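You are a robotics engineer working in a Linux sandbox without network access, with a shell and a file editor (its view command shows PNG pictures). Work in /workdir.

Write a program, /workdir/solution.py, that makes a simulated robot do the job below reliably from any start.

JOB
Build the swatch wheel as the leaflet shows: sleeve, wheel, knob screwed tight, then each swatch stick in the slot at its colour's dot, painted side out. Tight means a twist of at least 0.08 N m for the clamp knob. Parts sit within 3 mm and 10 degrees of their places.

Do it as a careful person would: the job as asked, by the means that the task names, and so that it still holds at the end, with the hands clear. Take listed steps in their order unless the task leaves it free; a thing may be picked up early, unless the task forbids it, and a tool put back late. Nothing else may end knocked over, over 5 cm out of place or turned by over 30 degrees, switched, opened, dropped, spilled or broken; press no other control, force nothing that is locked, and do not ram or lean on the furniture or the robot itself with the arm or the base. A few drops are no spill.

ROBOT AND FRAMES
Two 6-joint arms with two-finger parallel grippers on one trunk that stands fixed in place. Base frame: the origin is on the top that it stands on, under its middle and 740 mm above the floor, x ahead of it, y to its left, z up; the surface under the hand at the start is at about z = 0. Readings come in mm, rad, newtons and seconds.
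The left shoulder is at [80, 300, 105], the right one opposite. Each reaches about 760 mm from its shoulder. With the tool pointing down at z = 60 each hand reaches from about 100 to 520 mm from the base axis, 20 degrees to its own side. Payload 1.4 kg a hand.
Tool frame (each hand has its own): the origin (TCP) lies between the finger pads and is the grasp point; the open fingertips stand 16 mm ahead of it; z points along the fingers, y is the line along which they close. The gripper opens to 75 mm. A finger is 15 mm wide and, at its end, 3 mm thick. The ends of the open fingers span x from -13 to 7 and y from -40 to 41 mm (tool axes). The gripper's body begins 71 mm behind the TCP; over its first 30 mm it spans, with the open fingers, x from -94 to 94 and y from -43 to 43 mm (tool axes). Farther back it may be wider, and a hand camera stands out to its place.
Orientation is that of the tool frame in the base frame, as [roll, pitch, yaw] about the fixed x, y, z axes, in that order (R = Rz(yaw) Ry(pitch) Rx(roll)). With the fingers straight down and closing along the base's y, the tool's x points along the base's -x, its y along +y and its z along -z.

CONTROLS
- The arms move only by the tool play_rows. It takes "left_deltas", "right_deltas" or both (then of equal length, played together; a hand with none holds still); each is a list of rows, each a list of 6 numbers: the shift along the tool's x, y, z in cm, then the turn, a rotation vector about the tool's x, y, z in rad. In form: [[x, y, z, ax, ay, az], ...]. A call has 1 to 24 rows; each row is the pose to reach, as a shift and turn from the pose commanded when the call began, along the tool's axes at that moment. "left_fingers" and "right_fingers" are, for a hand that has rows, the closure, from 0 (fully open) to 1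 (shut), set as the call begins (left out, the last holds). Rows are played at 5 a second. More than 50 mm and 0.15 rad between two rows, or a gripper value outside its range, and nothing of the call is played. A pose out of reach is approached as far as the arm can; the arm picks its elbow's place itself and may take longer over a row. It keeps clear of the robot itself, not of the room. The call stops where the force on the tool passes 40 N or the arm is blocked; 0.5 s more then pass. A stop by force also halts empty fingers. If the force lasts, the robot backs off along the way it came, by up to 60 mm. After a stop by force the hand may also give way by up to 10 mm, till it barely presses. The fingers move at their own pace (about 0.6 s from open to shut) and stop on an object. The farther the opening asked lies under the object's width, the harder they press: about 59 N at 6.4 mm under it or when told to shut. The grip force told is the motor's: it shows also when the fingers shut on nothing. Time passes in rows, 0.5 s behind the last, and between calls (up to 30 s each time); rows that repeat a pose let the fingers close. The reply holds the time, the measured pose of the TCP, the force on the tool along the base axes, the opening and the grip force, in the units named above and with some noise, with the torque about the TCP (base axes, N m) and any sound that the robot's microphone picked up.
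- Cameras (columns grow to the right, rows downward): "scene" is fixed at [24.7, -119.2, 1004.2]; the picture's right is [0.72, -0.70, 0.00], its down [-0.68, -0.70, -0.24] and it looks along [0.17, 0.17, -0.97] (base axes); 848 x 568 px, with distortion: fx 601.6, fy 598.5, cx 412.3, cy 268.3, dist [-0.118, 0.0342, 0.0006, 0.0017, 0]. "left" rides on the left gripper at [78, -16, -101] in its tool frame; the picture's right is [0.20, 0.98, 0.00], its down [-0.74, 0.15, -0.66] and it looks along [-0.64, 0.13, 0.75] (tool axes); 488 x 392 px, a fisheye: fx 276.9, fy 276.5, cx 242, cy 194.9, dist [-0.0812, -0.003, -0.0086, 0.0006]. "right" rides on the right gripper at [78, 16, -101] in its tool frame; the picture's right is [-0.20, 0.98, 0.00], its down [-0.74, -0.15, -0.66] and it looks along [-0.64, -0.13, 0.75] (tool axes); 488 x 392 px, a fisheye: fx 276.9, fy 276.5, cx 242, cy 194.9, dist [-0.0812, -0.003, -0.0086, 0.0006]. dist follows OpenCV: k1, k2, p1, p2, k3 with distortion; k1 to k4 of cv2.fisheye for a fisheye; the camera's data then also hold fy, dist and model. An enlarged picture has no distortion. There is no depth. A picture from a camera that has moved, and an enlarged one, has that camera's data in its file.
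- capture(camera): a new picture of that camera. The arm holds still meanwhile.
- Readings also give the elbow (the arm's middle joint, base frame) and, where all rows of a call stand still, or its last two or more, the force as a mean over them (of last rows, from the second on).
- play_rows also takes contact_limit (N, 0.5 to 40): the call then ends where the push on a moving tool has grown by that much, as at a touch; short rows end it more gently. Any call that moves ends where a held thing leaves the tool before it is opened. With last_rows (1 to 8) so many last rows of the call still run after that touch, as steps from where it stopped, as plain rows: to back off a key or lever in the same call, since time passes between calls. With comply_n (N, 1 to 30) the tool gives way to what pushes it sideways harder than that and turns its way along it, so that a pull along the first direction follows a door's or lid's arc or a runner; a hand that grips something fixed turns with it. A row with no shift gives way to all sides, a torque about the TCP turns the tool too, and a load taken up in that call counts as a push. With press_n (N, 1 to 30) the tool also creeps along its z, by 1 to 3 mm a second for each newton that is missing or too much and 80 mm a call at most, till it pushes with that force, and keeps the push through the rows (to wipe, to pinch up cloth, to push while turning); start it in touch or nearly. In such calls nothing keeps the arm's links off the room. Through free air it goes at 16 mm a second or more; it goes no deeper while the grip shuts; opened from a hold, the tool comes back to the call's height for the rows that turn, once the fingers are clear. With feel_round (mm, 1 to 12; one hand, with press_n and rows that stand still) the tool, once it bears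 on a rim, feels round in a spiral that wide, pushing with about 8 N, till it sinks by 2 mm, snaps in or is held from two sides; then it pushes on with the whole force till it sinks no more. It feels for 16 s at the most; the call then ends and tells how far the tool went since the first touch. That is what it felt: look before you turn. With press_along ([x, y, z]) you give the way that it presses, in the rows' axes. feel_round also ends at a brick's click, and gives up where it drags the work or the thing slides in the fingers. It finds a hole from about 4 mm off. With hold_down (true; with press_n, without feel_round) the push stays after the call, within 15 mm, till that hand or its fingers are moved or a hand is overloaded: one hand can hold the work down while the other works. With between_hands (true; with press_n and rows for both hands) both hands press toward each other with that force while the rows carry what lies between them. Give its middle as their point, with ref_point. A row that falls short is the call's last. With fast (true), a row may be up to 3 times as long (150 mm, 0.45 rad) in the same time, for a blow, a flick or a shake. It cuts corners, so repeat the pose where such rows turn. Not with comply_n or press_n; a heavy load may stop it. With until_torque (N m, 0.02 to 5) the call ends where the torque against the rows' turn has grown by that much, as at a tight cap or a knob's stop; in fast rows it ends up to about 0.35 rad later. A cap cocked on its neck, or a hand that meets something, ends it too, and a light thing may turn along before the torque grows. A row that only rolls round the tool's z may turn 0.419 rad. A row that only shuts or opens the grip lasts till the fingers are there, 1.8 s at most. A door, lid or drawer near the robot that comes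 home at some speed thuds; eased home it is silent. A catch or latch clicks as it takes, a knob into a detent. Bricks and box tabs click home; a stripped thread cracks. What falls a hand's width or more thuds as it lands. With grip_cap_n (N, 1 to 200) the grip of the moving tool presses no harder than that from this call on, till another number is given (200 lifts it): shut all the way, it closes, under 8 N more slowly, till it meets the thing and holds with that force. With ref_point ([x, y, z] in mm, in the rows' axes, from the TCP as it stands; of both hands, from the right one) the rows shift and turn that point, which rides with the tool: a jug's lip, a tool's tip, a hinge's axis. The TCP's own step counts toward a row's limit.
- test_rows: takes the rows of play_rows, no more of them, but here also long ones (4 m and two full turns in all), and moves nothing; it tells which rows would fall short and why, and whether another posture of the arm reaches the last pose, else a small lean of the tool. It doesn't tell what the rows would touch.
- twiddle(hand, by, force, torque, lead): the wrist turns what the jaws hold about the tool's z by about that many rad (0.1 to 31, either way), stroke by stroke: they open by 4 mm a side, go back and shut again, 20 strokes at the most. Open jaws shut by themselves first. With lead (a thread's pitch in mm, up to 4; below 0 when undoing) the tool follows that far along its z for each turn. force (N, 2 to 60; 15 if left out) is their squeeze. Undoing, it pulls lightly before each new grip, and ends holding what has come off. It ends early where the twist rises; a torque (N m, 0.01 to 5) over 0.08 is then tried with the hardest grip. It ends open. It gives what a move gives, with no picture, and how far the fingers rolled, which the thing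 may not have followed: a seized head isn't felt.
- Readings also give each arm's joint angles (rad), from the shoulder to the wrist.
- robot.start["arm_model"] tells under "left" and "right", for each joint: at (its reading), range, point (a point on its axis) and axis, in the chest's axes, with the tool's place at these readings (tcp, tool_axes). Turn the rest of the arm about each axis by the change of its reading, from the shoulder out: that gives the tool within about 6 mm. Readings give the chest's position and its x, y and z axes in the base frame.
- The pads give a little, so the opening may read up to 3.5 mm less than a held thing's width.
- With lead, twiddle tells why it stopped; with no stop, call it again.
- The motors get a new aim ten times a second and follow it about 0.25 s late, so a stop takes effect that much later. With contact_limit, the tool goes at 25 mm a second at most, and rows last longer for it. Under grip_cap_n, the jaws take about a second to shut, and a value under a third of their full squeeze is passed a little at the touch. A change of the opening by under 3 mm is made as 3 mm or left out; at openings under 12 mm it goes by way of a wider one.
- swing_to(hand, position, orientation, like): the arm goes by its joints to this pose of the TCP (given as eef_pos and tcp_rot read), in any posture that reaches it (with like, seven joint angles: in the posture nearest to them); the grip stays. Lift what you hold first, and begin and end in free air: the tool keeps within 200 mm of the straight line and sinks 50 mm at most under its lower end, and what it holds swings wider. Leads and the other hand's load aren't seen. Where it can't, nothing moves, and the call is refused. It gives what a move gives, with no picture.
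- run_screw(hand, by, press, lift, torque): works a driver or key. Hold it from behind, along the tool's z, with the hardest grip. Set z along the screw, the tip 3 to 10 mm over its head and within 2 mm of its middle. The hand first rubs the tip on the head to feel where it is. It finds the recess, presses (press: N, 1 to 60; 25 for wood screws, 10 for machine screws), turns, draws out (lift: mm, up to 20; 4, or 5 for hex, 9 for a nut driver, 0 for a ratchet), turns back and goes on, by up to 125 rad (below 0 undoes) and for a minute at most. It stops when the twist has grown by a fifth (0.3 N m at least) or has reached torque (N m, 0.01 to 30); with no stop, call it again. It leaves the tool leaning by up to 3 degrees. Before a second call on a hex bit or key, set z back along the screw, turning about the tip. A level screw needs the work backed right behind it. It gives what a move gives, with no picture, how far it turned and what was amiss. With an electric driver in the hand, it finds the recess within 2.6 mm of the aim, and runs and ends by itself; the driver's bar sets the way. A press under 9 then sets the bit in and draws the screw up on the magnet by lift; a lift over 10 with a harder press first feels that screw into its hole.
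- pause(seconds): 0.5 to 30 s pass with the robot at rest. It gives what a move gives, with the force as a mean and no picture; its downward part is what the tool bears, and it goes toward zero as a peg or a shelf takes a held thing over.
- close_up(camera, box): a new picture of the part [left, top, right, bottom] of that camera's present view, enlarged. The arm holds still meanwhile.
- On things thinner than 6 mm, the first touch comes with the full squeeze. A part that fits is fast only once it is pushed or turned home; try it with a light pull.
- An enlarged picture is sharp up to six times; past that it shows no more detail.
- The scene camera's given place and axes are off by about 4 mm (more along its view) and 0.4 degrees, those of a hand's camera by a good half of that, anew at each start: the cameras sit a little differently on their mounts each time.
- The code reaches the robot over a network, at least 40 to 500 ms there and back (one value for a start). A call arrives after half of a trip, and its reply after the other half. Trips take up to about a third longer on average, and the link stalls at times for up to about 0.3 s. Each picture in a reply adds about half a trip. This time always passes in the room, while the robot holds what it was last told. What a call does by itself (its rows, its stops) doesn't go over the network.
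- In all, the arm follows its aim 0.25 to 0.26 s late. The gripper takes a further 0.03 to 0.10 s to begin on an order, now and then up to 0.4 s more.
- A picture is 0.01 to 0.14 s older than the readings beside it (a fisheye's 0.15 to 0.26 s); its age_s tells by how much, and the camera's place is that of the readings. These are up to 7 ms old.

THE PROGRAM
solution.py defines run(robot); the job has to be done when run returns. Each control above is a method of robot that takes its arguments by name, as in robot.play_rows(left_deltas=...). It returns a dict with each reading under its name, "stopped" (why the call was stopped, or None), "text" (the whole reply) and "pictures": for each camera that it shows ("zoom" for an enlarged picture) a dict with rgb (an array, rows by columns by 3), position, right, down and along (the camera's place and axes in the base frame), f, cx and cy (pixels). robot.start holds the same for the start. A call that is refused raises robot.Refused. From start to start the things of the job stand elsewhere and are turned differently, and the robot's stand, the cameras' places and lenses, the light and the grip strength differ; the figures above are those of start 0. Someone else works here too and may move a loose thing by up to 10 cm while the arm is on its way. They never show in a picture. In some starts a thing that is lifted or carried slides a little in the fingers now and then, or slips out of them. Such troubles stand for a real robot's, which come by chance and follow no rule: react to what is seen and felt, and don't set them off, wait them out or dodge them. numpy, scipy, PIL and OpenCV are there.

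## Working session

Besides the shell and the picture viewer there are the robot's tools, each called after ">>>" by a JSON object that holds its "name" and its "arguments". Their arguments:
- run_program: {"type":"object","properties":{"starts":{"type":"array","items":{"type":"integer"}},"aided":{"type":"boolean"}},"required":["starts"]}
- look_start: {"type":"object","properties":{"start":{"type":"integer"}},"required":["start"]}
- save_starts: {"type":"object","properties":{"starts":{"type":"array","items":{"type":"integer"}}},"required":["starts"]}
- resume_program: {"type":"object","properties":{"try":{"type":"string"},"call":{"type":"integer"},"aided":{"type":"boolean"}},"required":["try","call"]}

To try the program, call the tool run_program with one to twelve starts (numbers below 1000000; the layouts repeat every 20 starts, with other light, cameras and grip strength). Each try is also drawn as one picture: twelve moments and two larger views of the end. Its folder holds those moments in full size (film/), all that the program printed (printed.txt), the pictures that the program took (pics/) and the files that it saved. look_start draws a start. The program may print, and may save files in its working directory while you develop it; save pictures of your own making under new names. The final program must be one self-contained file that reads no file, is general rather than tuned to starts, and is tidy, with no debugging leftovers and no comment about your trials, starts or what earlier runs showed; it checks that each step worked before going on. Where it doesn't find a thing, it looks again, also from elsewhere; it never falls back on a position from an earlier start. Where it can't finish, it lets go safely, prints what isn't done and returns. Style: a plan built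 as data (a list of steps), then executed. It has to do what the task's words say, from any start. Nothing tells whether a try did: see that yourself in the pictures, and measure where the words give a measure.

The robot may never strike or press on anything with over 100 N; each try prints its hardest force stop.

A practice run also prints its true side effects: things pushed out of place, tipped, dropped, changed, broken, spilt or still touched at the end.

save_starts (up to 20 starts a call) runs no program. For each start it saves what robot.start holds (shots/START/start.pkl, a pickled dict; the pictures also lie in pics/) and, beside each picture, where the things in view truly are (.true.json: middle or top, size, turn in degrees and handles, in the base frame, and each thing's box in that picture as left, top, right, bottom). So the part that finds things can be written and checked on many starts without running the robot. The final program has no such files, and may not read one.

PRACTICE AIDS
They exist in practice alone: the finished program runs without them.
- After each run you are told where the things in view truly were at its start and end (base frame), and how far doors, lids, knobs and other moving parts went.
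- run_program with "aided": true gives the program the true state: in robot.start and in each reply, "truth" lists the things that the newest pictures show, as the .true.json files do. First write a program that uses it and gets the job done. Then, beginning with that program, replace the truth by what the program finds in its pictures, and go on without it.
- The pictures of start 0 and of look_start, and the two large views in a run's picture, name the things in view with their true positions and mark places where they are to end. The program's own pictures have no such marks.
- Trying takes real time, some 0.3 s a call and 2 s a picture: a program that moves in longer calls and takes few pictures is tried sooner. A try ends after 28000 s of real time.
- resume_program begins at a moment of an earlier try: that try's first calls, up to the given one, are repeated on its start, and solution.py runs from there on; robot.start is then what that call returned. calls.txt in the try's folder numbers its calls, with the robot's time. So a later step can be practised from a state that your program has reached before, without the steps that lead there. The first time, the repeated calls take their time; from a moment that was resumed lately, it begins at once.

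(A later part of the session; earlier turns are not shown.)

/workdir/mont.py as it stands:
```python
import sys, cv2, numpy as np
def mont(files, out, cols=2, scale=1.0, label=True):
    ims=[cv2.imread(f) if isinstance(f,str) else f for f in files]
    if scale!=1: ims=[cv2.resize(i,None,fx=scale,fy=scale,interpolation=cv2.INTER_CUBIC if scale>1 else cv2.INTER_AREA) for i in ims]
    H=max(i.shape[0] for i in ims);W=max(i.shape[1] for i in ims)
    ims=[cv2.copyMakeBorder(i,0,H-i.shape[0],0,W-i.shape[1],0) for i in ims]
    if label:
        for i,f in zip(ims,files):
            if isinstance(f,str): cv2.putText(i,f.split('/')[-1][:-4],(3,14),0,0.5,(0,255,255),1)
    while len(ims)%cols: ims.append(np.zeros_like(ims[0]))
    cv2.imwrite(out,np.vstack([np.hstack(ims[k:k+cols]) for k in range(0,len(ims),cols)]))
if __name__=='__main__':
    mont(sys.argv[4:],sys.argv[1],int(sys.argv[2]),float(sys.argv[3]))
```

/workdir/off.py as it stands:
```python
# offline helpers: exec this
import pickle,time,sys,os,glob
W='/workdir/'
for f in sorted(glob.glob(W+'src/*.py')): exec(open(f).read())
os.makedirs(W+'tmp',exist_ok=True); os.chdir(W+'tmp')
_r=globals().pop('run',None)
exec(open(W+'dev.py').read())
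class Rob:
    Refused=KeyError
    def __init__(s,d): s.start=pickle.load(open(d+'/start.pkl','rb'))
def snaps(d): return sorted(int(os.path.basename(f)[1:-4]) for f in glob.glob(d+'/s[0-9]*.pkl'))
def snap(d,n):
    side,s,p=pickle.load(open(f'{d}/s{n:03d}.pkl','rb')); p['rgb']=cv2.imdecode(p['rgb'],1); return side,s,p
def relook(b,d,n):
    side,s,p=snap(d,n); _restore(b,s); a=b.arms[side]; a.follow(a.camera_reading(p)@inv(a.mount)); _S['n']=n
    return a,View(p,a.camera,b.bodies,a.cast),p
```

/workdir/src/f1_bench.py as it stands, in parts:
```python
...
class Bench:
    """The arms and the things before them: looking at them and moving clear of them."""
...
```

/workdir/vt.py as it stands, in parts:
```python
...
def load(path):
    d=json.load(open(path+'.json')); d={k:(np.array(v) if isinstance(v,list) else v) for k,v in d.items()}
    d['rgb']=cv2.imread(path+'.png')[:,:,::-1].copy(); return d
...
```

```bash
cd /workdir && f() { awk -v a=$2 -v b=$3 '$1>=a && $1<=b' runs/017_start$1/log.txt | grep -vE "MOVED (red|orange|yellow|blue|teal|white|black|grey|brown|sleeve|knob|pink|purple|foot)|ok (rack|foot|wheel|finger)" | cut -c1-170; }; echo 30; f 30 481 490; echo 36; f 36 476 485; echo 27; f 27 245 256; echo 37;  f 37 424 428; echo 28; f 28 226 234; echo 31; f 31 252 260
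```

```text
30
481 l PIC [164, 0, 399, 235]
481    FAIL green n111 s0.30 x3 [0.2 -0.3 0.6 -3.0 0.4 2.8]
482 l play_ 5 [225.5 -228.1 70.6 -179.9 31.6 89.7] w 22.4 F [3.3 -6.5 1.9] 
483 l play_ 2 [228.1 -227.5 76.3 178.9 32.0 89.6] w 22.4 F [2.5 -6.9 1.0] 
484 l PIC [157, 0, 423, 266]
484    ok green n110 s0.60 x15 [1.4 0.4 -0.6 2.3 -4.0 8.9]
485 l play_ 4 [231.8 -224.4 73.5 -175.1 34.0 101.8] w 22.4 F [2.0 -4.9 1.2] 
486 l play_ 2 [231.1 -224.6 73.7 -175.0 34.1 101.3] w 22.4 F [1.5 -3.3 0.5] 
487 l play_ 4 [231.4 -224.8 73.9 -175.3 34.2 100.6] w 2.4 F [-0.8 0.5 -0.5] T [0.06, -0.12, -0.17] G 51.9 
488 l play_ 5 [231.9 -226.3 76.7 -175.3 32.0 99.5] w 2.4 F [-2.4 3.6 -8.3] 
488 PLAN seat wheel [298.6 -32.6 76.2 -0.1 -0.1 -88.1] q [-60.0 20.0 65.0 79.0 -25.0 -56.0] 0.0s
489 MOVED wheel [295.0 30.0 89.0] [332.0 174.0 113.0] -86.0 5
489 l play_ 19 [273.4 -77.5 128.4 -174.9 24.1 179.1] w 14.3 F [0.6 -13.2 -10.2] 
490 r play_ 15 [410.8 -160.3 181.1 179.5 41.5 -91.3] w 75.1 F [-1.7 -0.1 -0.5] 
36
476 l play_ 2 [218.3 -224.5 71.5 179.3 32.0 89.7] w 22.3 F [1.8 -2.0 -0.4] 
477 l play_ 2 [218.8 -226.0 73.8 179.2 32.4 89.5] w 22.3 F [-1.5 5.1 -1.9] 
478 l PIC [158, 0, 433, 274]
478    ok green n112 s0.71 x22 [2.1 -0.1 0.2 0.6 -4.0 10.6]
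479 l play_ 4 [222.3 -226.3 78.1 -175.2 32.8 102.7] w 22.3 F [0.1 -0.6 -0.7] 
480 l play_ 2 [221.9 -225.6 76.5 -174.9 32.5 103.3] w 22.3 F [1.0 -2.5 0.2] 
481 l play_ 2 [220.7 -224.8 76.0 -174.8 32.3 102.8] w 22.3 F [-0.5 -1.8 0.1] 
482 l play_ 4 [221.1 -224.7 75.9 -175.2 32.4 102.0] w 2.2 F [2.0 -3.5 2.0] T [0.1, -0.16, -0.15] G 51.8 
483 l play_ 5 [222.5 -225.6 78.4 -175.5 30.3 100.9] w 2.2 F [-3.0 3.9 -9.0] 
483 PLAN seat wheel [285.0 -30.3 76.5 -0.1 -0.1 -93.4] q [-60.0 17.0 68.0 76.0 -25.0 -56.0] 0.0s
484 MOVED wheel [295.0 30.0 89.0] [291.0 154.0 89.0] -94.0 0
484 l play_ 21 [230.9 -1.6 246.8 -179.9 26.8 158.6] w 0.0 F [1.7 -2.2 0.4] stopped in row 16 (left hand): the held thing left the tool; the commanded pose is now the meas
484 SETBACK the left arm: stopped in row 16 (left hand): the held thing left the tool; the commanded pose is now the measured one
485 l play_ 4 [230.8 -1.5 246.5 -180.0 26.8 158.6] w 22.1 F [0.3 0.1 0.6] 
27
245 r play_ 10 [241.2 -97.5 112.7 -180.0 9.0 -90.4] w 22.4 F [0.1 -0.4 0.5] 
246 r PIC [117, 0, 316, 198]
246    ok blue n102 s0.85 x2 [-0.6 -0.0 0.1 -2.6 2.7 -1.8]
247 r play_ 8 [236.4 -101.5 73.2 -177.5 10.2 -91.8] w 22.4 F [1.3 1.4 1.1] 
248 r PIC [78, 0, 332, 254]
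248    ok blue n111 s0.73 x4 [0.1 0.5 1.0 1.0 0.2 -0.5]
249 r play_ 4 [236.6 -101.5 72.9 -177.5 10.3 -91.7] w 2.2 F [0.4 -0.2 0.0] T [-0.02, 0.01, 0.01] G 57.9 
250 r play_ 5 [237.1 -102.3 105.1 -177.5 10.3 -92.0] w 2.2 F [-0.1 0.4 -1.4] 
250 PLAN seat rack [236.7 -268.8 10.1 -0.1 0.1 -0.6] q [8.0 -19.0 118.0 85.0 9.0 94.0] 0.5s
251 r play_ 15 [284.2 -163.9 207.1 176.4 9.4 173.7] w 2.2 F [-0.5 -0.3 -1.0] 
252 r play_ 14 [239.6 -263.7 101.5 -179.8 8.3 90.2] w 2.2 F [1.6 0.9 0.6] 
253 l play_ 15 [300.2 -79.2 279.8 167.2 47.6 147.3] w 74.8 F [-0.1 5.2 -3.9] 
254 l play_ 14 [160.9 -192.2 248.7 169.4 56.3 137.8] w 74.8 F [0.2 6.0 -3.5]  left hand out of reach, approached as far as the arm can: row 7 (row 7: the arm would meet t
254 SETBACK the left arm: a row fell short
255 l swing 0 [161.0 -192.1 249.4 169.5 56.3 137.8] w 74.8 F [-0.8 -2.8 2.5] 
256 r play_ 6 [235.7 -265.5 138.5 -179.8 8.3 90.1] w 2.2 F [-0.9 0.4 -2.7] 
37
424 r PIC [202, 0, 417, 214]
424    ok brown n112 s0.92 x0 [0.1 -0.1 -0.1 0.1 0.7 0.0]
425 l PIC [184, 0, 379, 194]
425    ok brown n122 s0.88 x1 [-0.1 -0.4 0.0 0.1 0.1 0.6]
425 released [0.1 -0.2 0.1 0.2 0.7 0.4] T[261, -21, 112]/146/0
425 PLAN grip brown left open 22 q [-63.0 4.0 84.0 59.0 -15.0 -27.0] tilt 32 0.2s
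426 r play_ 10 [267.9 -182.6 245.6 172.1 12.4 152.3] w 22.3 F [1.8 2.2 2.7]  right hand out of reach, approached as far as the arm can: row 6 (row 6: joint 4 at its end (
426 SETBACK the right arm: a row fell short
427 l play_ 6 [242.4 132.3 211.8 -179.8 57.2 91.0] w 74.6 F [-1.7 -1.1 -2.3] 
428 l swing 0 [242.2 132.4 211.9 -179.8 57.2 91.1] w 74.6 F [-0.2 0.1 0.2] 
28
226 r play_ 15 [299.5 -150.2 234.2 173.4 15.4 178.5] w 2.2 F [-2.0 -1.0 -1.2] 
227 r play_ 15 [380.2 22.1 161.5 -179.4 23.7 -90.9] w 2.2 F [5.2 3.6 2.2] 
228 l play_ 6 [293.8 165.9 200.7 -178.8 34.3 165.5] w 75.1 F [0.1 0.3 1.0] 
229 r PIC [208, 0, 443, 234]
229    ok purple n93 s0.96 x4 [0.4 1.4 1.0 1.2 0.2 -3.2]
230 l PIC [20, 0, 208, 187]
230    ok purple n84 s0.77 x12 [-0.6 1.4 1.7 3.5 -0.4 -1.1]
230 SHOWN purple wheel ['foot', 'purple', 'rack', 'rack', 'wheel']
230 hover [8.0 -3.7 17.5 3.5 -0.2 -4.6]
230 SETBACK the purple has slid in the fingers
231 l swing 0 [293.1 165.2 200.4 -178.8 34.1 165.3] w 75.1 F [-0.9 0.2 -1.0] 
231 SETBACK in recover a pose is out of reach
231 PLAN seat wheel [247.4 28.4 76.6 -0.0 0.0 -0.8] q [58.0 18.0 67.0 83.0 -13.0 -35.0] 0.9s
232 l play_ 6 [268.1 357.9 232.0 179.6 24.7 -164.6] w 75.1 F [-0.9 -1.0 -0.1] 
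233 r swing 0 [379.7 21.8 158.2 -179.9 23.5 -90.8] w 2.2 F [2.0 1.5 1.4] 
234 r play_ 10 [248.6 26.0 169.2 179.3 20.5 -86.5] w 2.2 F [-1.2 -1.6 -0.8] 
31
252 l play_ 15 [283.5 -120.7 155.0 -172.1 15.1 148.3] w 2.3 F [-0.4 0.5 -3.3] 
253 l play_ 15 [348.0 -14.0 165.1 -175.7 -0.9 -121.9] w 2.3 F [3.4 -3.5 0.5] 
254 r play_ 12 [171.8 -39.7 195.2 180.0 58.4 -119.9] w 74.7 F [-0.3 0.0 -0.1] 
255 l PIC [227, 24, 446, 242]
255    ok blue n102 s0.84 x2 [0.6 5.0 1.1 3.8 -0.3 0.7]
256 r PIC [83, 6, 264, 187]
256    ok blue n91 s0.97 x10 [0.1 -0.6 1.4 -1.1 -1.0 0.2]
256 SHOWN blue wheel ['blue', 'foot', 'rack', 'rack', 'wheel']
256 hover [25.0 -2.0 27.0 2.1 -5.1 -0.2]
256 SETBACK the blue has slid in the fingers
257 l play_ 6 [356.7 -19.8 182.0 -172.1 -1.8 -121.9] w 2.3 F [-3.1 1.8 -3.7]  left hand out of reach, approached as far as the arm can: row 3 (row 3: joint 4 at its end (
257 SETBACK in recover the left arm: a row fell short
257 PLAN seat wheel [227.4 61.7 76.5 -0.0 -0.2 -29.8] q [-48.0 -2.0 89.0 85.0 3.0 -104.0] 0.5s
258 r play_ 12 [268.7 -354.6 238.2 -180.0 25.8 165.1] w 74.7 F [-2.1 1.6 -3.7] 
259 l swing 0 [358.7 -21.5 183.0 -171.4 -1.9 -121.9] w 2.3 F [1.9 -1.6 1.4] 
260 l play_ 8 [228.4 62.0 163.7 179.3 -3.0 -121.4] w 2.3 F [3.6 -1.4 1.4] 
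```

```bash
cd /workdir && grep -h "out of reach" runs/017_*/log.txt | sed -E 's/.*approached as far as the arm can//' | cut -c1-220 | sort | uniq -c; python3 mont.py tmp/a.png 3 0.5 runs/017_start30/v481.jpg runs/017_start30/v484.jpg runs/017_start36/v478.jpg runs/017_start25/v075.jpg runs/017_start25/v080.jpg runs/017_start25/v084.jpg;  f() { awk -v a=$2 -v b=$3 '$1>=a && $1<=b' runs/017_start$1/log.txt | grep -vE "ok (rack|foot|wheel|finger)" | cut -c1-150; }; f 25 71 86; grep -h "PLAN grip green" runs/017_*/log.txt
```

```text
      1 231 SETBACK in recover a pose is out of reach
      1 : row 3 (row 3: joint 4 at its end (1 is at the shoulder); short by 8.0 mm and 0.0 rad)
      1 : row 6 (row 6: joint 4 at its end (1 is at the shoulder); short by 41.0 mm and 0.07 rad)
      1 : row 6 (row 6: the arm would meet the other arm; short by 5.0 mm and 0.0 rad)
      2 : row 6 (row 6: the arm would meet the other arm; short by 7.0 mm and 0.017 rad)
      1 : row 7 (row 7: the arm would meet the other arm; short by 5.0 mm and 0.0 rad)
      1 : row 8 (row 8: joint 4 at its end (1 is at the shoulder); short by 21.0 mm and 0.052 rad)
      1 : row 8 (row 8: the arm would meet the other arm; short by 35.0 mm and 0.052 rad)
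      1 : row 9 (row 9: the arm would meet the other arm; short by 38.0 mm and 0.052 rad)
 71 l play_ 14 [269.4 352.0 235.9 -179.3 24.6 -166.0] w 60.1 F [1.9 -0.2 1.5] 
 72 r play_ 9 [327.4 -204.6 70.2 -179.4 24.3 -165.2] w 55.8 F [-0.9 0.4 0.9] 
 73 r PIC [122, 0, 339, 217]
 73    ok knob n42 s0.98 x0 [-0.2 -0.6 -0.1 0.2 0.2 -0.0]
 74 r play_ 9 [323.1 -209.8 29.6 -179.9 24.0 -165.1] w 55.8 F [0.0 0.5 1.2] 
 75 r PIC [118, 27, 370, 279]
 75    FAIL knob n8 s0.00 x0 [0.0 0.0 0.0 0.0 0.0 0.0]
 75 SETBACK the knob is not where it was
 76 l swing 0 [269.3 351.9 235.7 -179.3 24.6 -165.9] w 60.1 F [-1.2 -0.6 -0.4] 
 77 r play_ 6 [322.1 -213.3 65.4 179.8 23.8 -165.1] w 55.8 F [-0.2 -0.5 -1.6] 
 78 r swing 0 [322.1 -213.3 65.6 179.8 23.7 -165.1] w 55.8 F [-0.1 0.8 0.1] 
 79 r play_ 4 [290.3 -208.3 146.0 179.3 10.2 179.9] w 74.9 F [-1.3 -2.0 -1.1] 
 80 r PIC 
 80       search knob 15277 score 0.50 [324.0 -209.0 8.0 0.0 0.0 0.0] 0.4s
 80    ok knob n42 s1.00 x0 [1.5 0.6 -0.4 0.0 -0.0 0.0]
 80 PLAN grip knob right open 56 q [18.0 -5.0 120.0 44.0 2.0 4.0] tilt 24 0.1s
 81 r play_ 4 [322.0 -209.0 59.7 -179.5 23.6 -164.9] w 55.8 F [2.8 2.0 0.1] 
 82 r PIC [128, 1, 350, 222]
 82    ok knob n42 s0.98 x1 [1.2 -0.5 1.1 0.2 0.1 0.0]
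 83 r play_ 7 [323.0 -210.2 29.1 -180.0 24.1 -164.9] w 55.8 F [1.0 0.4 1.1] 
 84 r PIC [120, 30, 370, 281]
 84    FAIL knob n0 s0.00 x0 [0.0 0.0 0.0 0.0 0.0 0.0]
 84 SETBACK the knob is not where it was
 85 l swing 0 [269.3 352.2 235.7 -179.3 24.6 -165.7] w 60.1 F [0.0 -0.2 -0.7] 
 86 r play_ 6 [322.0 -212.7 65.4 179.7 23.6 -165.1] w 55.8 F [-0.4 0.0 -3.0] 
457 PLAN grip green left open 22 q [-71.0 48.0 37.0 63.0 9.0 17.0] tilt 32 0.1s
499 PLAN grip green left open 22 q [-69.0 49.0 34.0 68.0 11.0 19.0] tilt 32 0.0s
478 PLAN grip green left open 22 q [-70.0 47.0 38.0 64.0 13.0 19.0] tilt 32 0.0s
453 PLAN grip green left open 22 q [-75.0 44.0 41.0 54.0 7.0 14.0] tilt 32 0.1s
455 PLAN grip green left open 22 q [-70.0 47.0 37.0 64.0 11.0 16.0] tilt 32 0.0s
469 PLAN grip green left open 22 q [-72.0 47.0 38.0 62.0 9.0 14.0] tilt 32 0.0s
479 PLAN grip green left open 22 q [-70.0 47.0 39.0 63.0 13.0 15.0] tilt 32 0.1s
471 PLAN grip green left open 22 q [-70.0 47.0 38.0 64.0 12.0 14.0] tilt 32 0.1s
452 PLAN grip green right open 22 q [18.0 -26.0 120.0 83.0 6.0 111.0] tilt 8 0.0s
```

View /workdir/tmp/a.png

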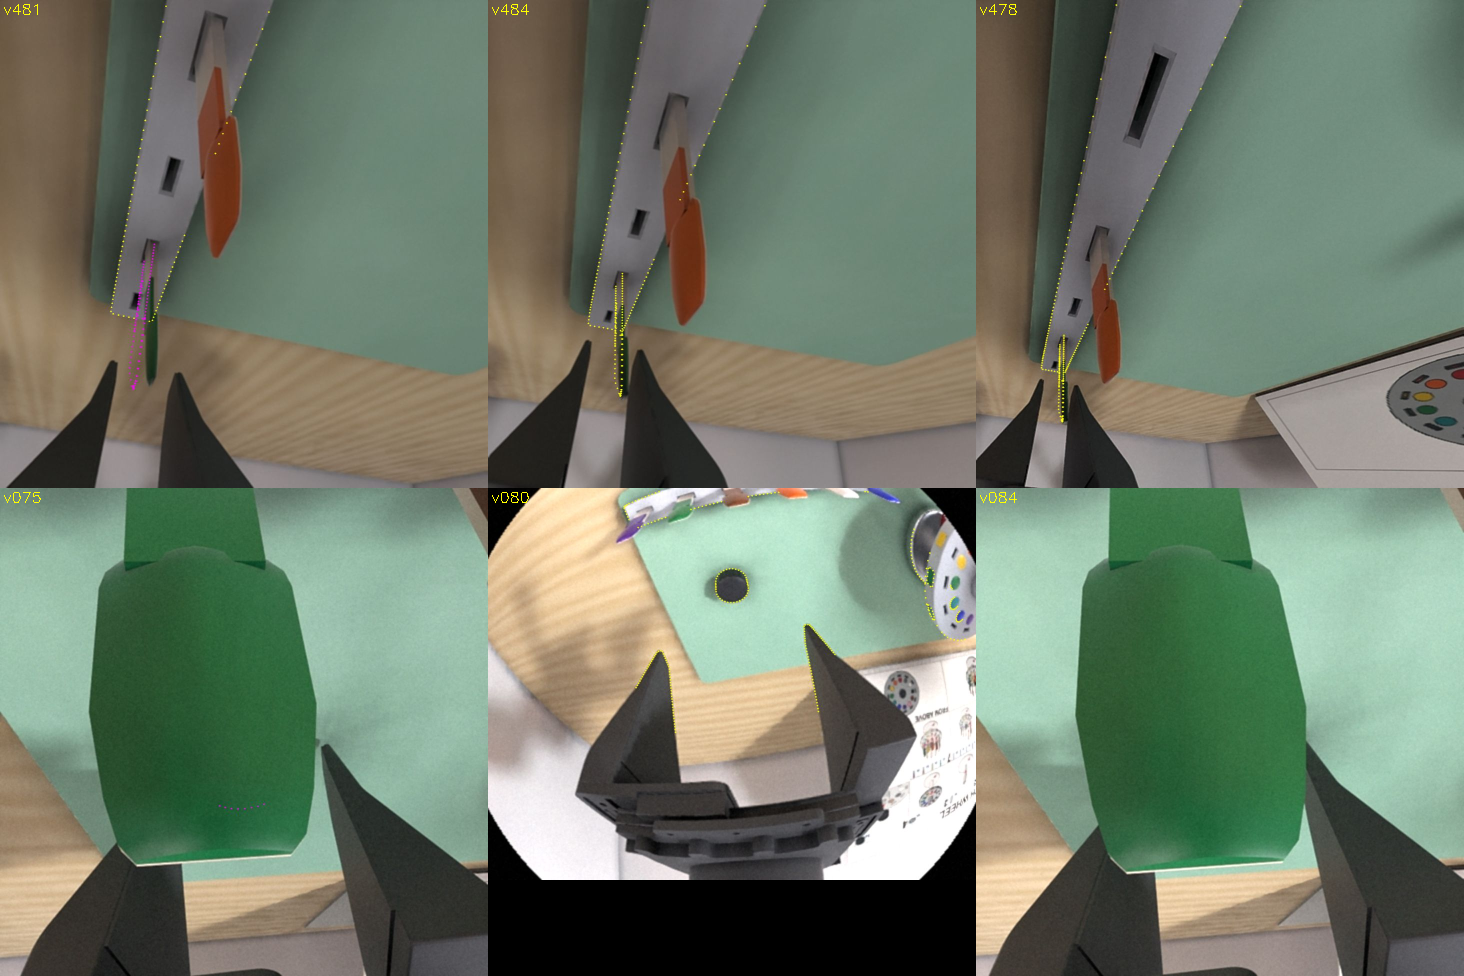

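```bash
cd /workdir && f() { awk -v a=$2 -v b=$3 '$1>=a && $1<=b' runs/017_start$1/log.txt | grep -vE "ok (rack|foot|finger)" | cut -c1-135; }; f 35 49 66; for s in 22 34 35 28; do echo "--- $s"; grep -E "STROKED" runs/017_start$s/log.txt | sed -E 's/.*T(\[[^T]*) T(\[[^T]*) T.*/\2/' | cut -d/ -f2 | tr '\n' ' '; echo; grep -E "released" runs/017_start$s/log.txt | sed -E 's/.*T\[.*\]//' | tr '\n' ' '; echo; done; grep -A22 "TORQUESTOP" runs/017_start34/log.txt | grep -v " ok " | cut -c1-150 | head -22
```

```text
 49 l play_ 2 [366.6 256.3 41.3 180.0 16.0 162.5] w 60.1 F [0.2 0.7 2.5] 
 50 l play_ 4 [366.6 256.3 41.2 180.0 16.0 162.5] w 31.2 F [1.1 0.4 -0.4] T [-0.01, 0.0, 0.05] G 57.9 
 51 l play_ 4 [368.1 255.7 65.0 180.0 16.3 162.5] w 0.0 F [-2.6 1.0 -1.6] stopped in row 4 (left hand): the held thing left the tool; t
 51 SETBACK the left arm: stopped in row 4 (left hand): the held thing left the tool; the commanded pose is now the measured one
 52 l play_ 4 [368.1 255.7 65.2 180.0 16.3 162.5] w 59.8 F [0.6 0.2 -0.1] 
 53 l play_ 6 [369.0 255.6 105.4 179.9 16.5 162.5] w 59.8 F [-0.6 -0.1 -2.9] 
 54 l swing 0 [369.0 255.5 105.4 180.0 16.5 162.6] w 59.8 F [-0.4 0.9 0.1] 
 55 r swing 0 [268.0 -355.0 236.6 -179.5 24.9 164.7] w 49.9 F [-0.8 -0.3 -0.5] 
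 56 l play_ 4 [337.6 252.2 143.5 -179.4 9.4 179.7] w 74.8 F [0.7 -0.3 -1.3] 
 57 l PIC 
 57       search wheel 98892 score 0.52 [367.0 257.0 8.0 0.0 0.0 30.0] 3.4s
 57       search wheel 120 score 0.42 [364.9 254.6 8.1 -0.0 -0.0 26.9] 0.0s
 57    ok wheel n302 s0.93 x1 [-0.7 0.2 1.1 -0.0 0.1 -0.0]
 57 PLAN grip wheel left open 60 q [-8.0 6.0 103.0 55.0 5.0 8.0] tilt 16 0.1s
 58 l play_ 4 [365.2 252.4 81.0 179.6 16.8 161.9] w 59.8 F [0.8 -1.3 0.4] 
 59 l PIC [115, 0, 391, 276]
 59    ok wheel n299 s0.95 x1 [1.9 -0.1 -0.7 -0.1 -0.0 -0.7]
 60 l play_ 9 [365.0 254.2 42.9 180.0 16.7 161.3] w 59.8 F [0.9 -1.3 1.8] 
 61 l play_ 2 [364.3 255.1 41.4 179.8 16.2 161.3] w 59.8 F [-0.9 0.7 0.7] 
 62 l PIC [87, 0, 411, 324]
 62    ok wheel n251 s0.94 x2 [-0.6 -0.4 0.9 -0.0 0.1 0.6]
 63 l play_ 4 [363.9 255.3 40.6 179.7 16.1 161.3] w 31.2 F [-1.9 0.4 -0.1] T [-0.02, -0.05, -0.01] G 57.8 
 64 l play_ 4 [360.8 255.8 59.1 180.0 15.0 161.4] w 31.9 F [-1.2 -0.3 -4.9] 
 64 PLAN seat foot [293.6 33.3 71.4 -0.1 0.1 0.7] q [-48.0 13.0 81.0 70.0 1.0 -5.0] 0.0s
 65 l play_ 10 [361.2 255.8 69.1 179.8 15.9 161.3] w 0.0 F [-2.2 0.6 -1.6] stopped in row 1 (left hand): the held thing left the tool; 
 65 SETBACK the left arm: stopped in row 1 (left hand): the held thing left the tool; the commanded pose is now the measured one
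 66 l play_ 4 [361.7 255.7 70.0 179.8 16.0 161.3] w 60.1 F [1.0 0.6 0.8] 
--- 22
-90 -90 -90 -90 -90 -90 -90 -90 -90 -90 -90 -90 -90 -90 
/126/0 /-90/0 /-83/0 /121/0 /88/0 /-2/4 /58/0 /-1/0 /29/0 /-119/0 /-150/0 /-179/5 /89/3 /153/0 /1/5 /-28/0 /-65/0 /-94/0 
--- 34
-90 -90 -90 -90 -90 -90 -90 -90 -90 -90 -90 -90 -91 -91 
/-3/0 /-90/0 /126/0 /120/0 /87/1 /-3/0 /58/1 /-6/1 /27/0 /-123/5 /-154/0 /179/2 /175/0 /148/0 /-5/0 /-36/0 /-65/4 /-96/4 
--- 35
-90 -90 -90 -90 -90 -90 -90 -90 -90 -90 -90 -90 -90 -91 
/39/0 /-90/0 /-8/0 /120/0 /87/2 /-2/4 /59/0 /1/5 /29/2 /-119/3 /-150/2 /-176/2 /89/0 /154/0 /0/0 /-27/5 /-57/0 /-86/5 
--- 28
-90 -90 -90 -90 -90 -90 -90 -90 -90 -90 -90 -90 -90 -90 
/25/0 /-90/0 /-75/0 /120/0 /89/5 /93/1 /-4/0 /59/3 /-2/0 /26/2 /-121/3 /-151/0 /-179/2 /179/5 /150/3 /-2/0 /-31/0 /-59/0 /-93/2 
181 TORQUESTOP the left arm: stopped in row 15 (left hand): the torque grew [-50.3 19.6 66.2 84.2 -0.2 4.7]
182 l play_ 4 [294.8 32.4 125.1 179.9 8.2 123.4] w 27.3 F [0.2 0.0 -0.1] T [-0.03, 0.01, 0.14] G 31.4 
183 l play_ 4 [294.7 32.3 125.1 179.9 8.2 123.1] w 27.3 F [-1.3 -0.5 -0.5] T [-0.04, 0.03, 0.39] G 30.8 
184 l play_ 4 [295.9 32.6 125.0 179.8 8.2 121.2] w 56.3 F [0.4 -0.1 0.1] 
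185 l swing 0 [295.9 32.6 125.0 179.8 8.2 121.2] w 56.3 F [0.2 0.2 0.4] 
186 l play_ 14 [295.1 27.5 126.6 -179.7 7.7 -141.8] w 56.3 F [1.9 -2.1 0.1] 
187 l PIC [143, 6, 349, 212]
187 STROKED [-0.3 0.3 1.0 0.6 -0.4 -0.0] ['knob', 'wheel'] T[295, 30, 114]/124/0 T[295, 30, 89]/-91/0 T[295, 30, 63]/-90/0
188 l play_ 6 [294.1 29.3 165.6 -179.5 7.7 -141.8] w 56.3 F [-2.7 1.9 -1.7] 
188 ===== pink
188 PLAN grip pink left open 22 q [5.0 -25.0 120.0 82.0 -18.0 -86.0] tilt 16 0.0s
189 l play_ 11 [228.0 315.6 107.3 -180.0 15.7 -89.9] w 22.0 F [1.3 -0.1 1.3] 
190 l PIC [175, 0, 390, 215]
191 l play_ 7 [222.4 319.0 74.3 -178.3 15.6 -90.7] w 22.0 F [1.1 -0.7 0.8] 
192 l PIC [141, 0, 411, 269]
193 l play_ 4 [222.7 318.5 74.4 -178.2 15.6 -90.6] w 2.1 F [0.4 -0.8 -0.4] T [0.0, 0.0, 0.05] G 54.2 
194 l play_ 5 [222.4 318.6 105.5 -178.2 15.5 -90.6] w 2.1 F [-1.2 -0.7 -2.0] 
```

```bash
cd /workdir && cat > tmp/q7.py <<'E'
exec(open('/workdir/off.py').read())
for d,n in(('017_start37',426),('017_start31',257)):
    d=W+'runs/'+d; b=Bench(Rob(d)); M=pickle.load(open(d+'/moves.pkl','rb'))
    for m in M:
        if m[0]==n: print(m[1],np.degrees(b.arms[m[1]].chain.limits[3])); print(np.degrees(m[4]).round(1)); print('motors',np.degrees(m[5]))
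E
python3 tmp/q7.py; grep -l "joint 4 at" runs/017_*/log.txt; grep -h "TORQUESTOP" -A14 runs/017_*/log.txt | grep -E "TORQUESTOP| G " | sed -E 's/.*T \[[^,]*, [^,]*, ([^]]*)\].*/\1/; s/.*TORQUESTOP.*/\nSTOP/' | tr '\n' ' ' | sed 's/STOP/\nSTOP/g'
```

```text
right [-74.24 101.76]
[[ 50.1  11.4  57.9 101.6   5.   86.5]
 [ 44.6   6.   59.9 101.6   4.6  79.5]
 [ 38.3   1.1  63.4 101.6   4.   71.4]
 [ 31.3  -3.4  65.9 101.6   3.4  62.4]
 [ 23.6  -7.5  67.8 101.6   2.8  52.5]
 [ 15.3 -11.2  69.2 101.6   2.   41.9]
 [  6.5 -14.4  70.3 101.6   1.3  30.5]
 [ -3.  -17.   71.1 100.4   0.5  18.2]
 [-12.2 -18.6  73.   96.9  -0.3   6.5]
 [-15.7 -19.2  80.1  89.2  -0.6   1.9]]
motors [ 24.    -7.26  67.76 100.64   3.32  52.91]
left [-74.24 101.76]
[[-44.1  28.3  42.9  96.   -0.5 -99.6]
 [-44.1  28.9  40.3  98.   -0.5 -99.6]
 [-44.1  29.7  37.4 100.   -0.5 -99.6]
 [-44.   30.6  34.3 101.6  -0.5 -99.5]
 [-44.   31.7  30.9 101.6  -0.5 -99.5]
 [-44.   33.1  27.1 101.6  -0.5 -99.5]]
motors [-44.04  27.39  42.1   94.03  -0.42 -99.93]
runs/017_start31/log.txt
runs/017_start37/log.txt
 
STOP 0.17 0.41  
STOP 0.27  
STOP 0.12 0.25  
STOP 0.14 0.35  
STOP 0.07 0.2 0.18 0.13 0.06 0.32  
STOP 0.1 0.19 0.32  
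STOP 0.1 0.4  
STOP 0.14 0.39  
STOP 0.16 0.45  
STOP 0.05 0.33  
STOP 0.11 0.35 
```

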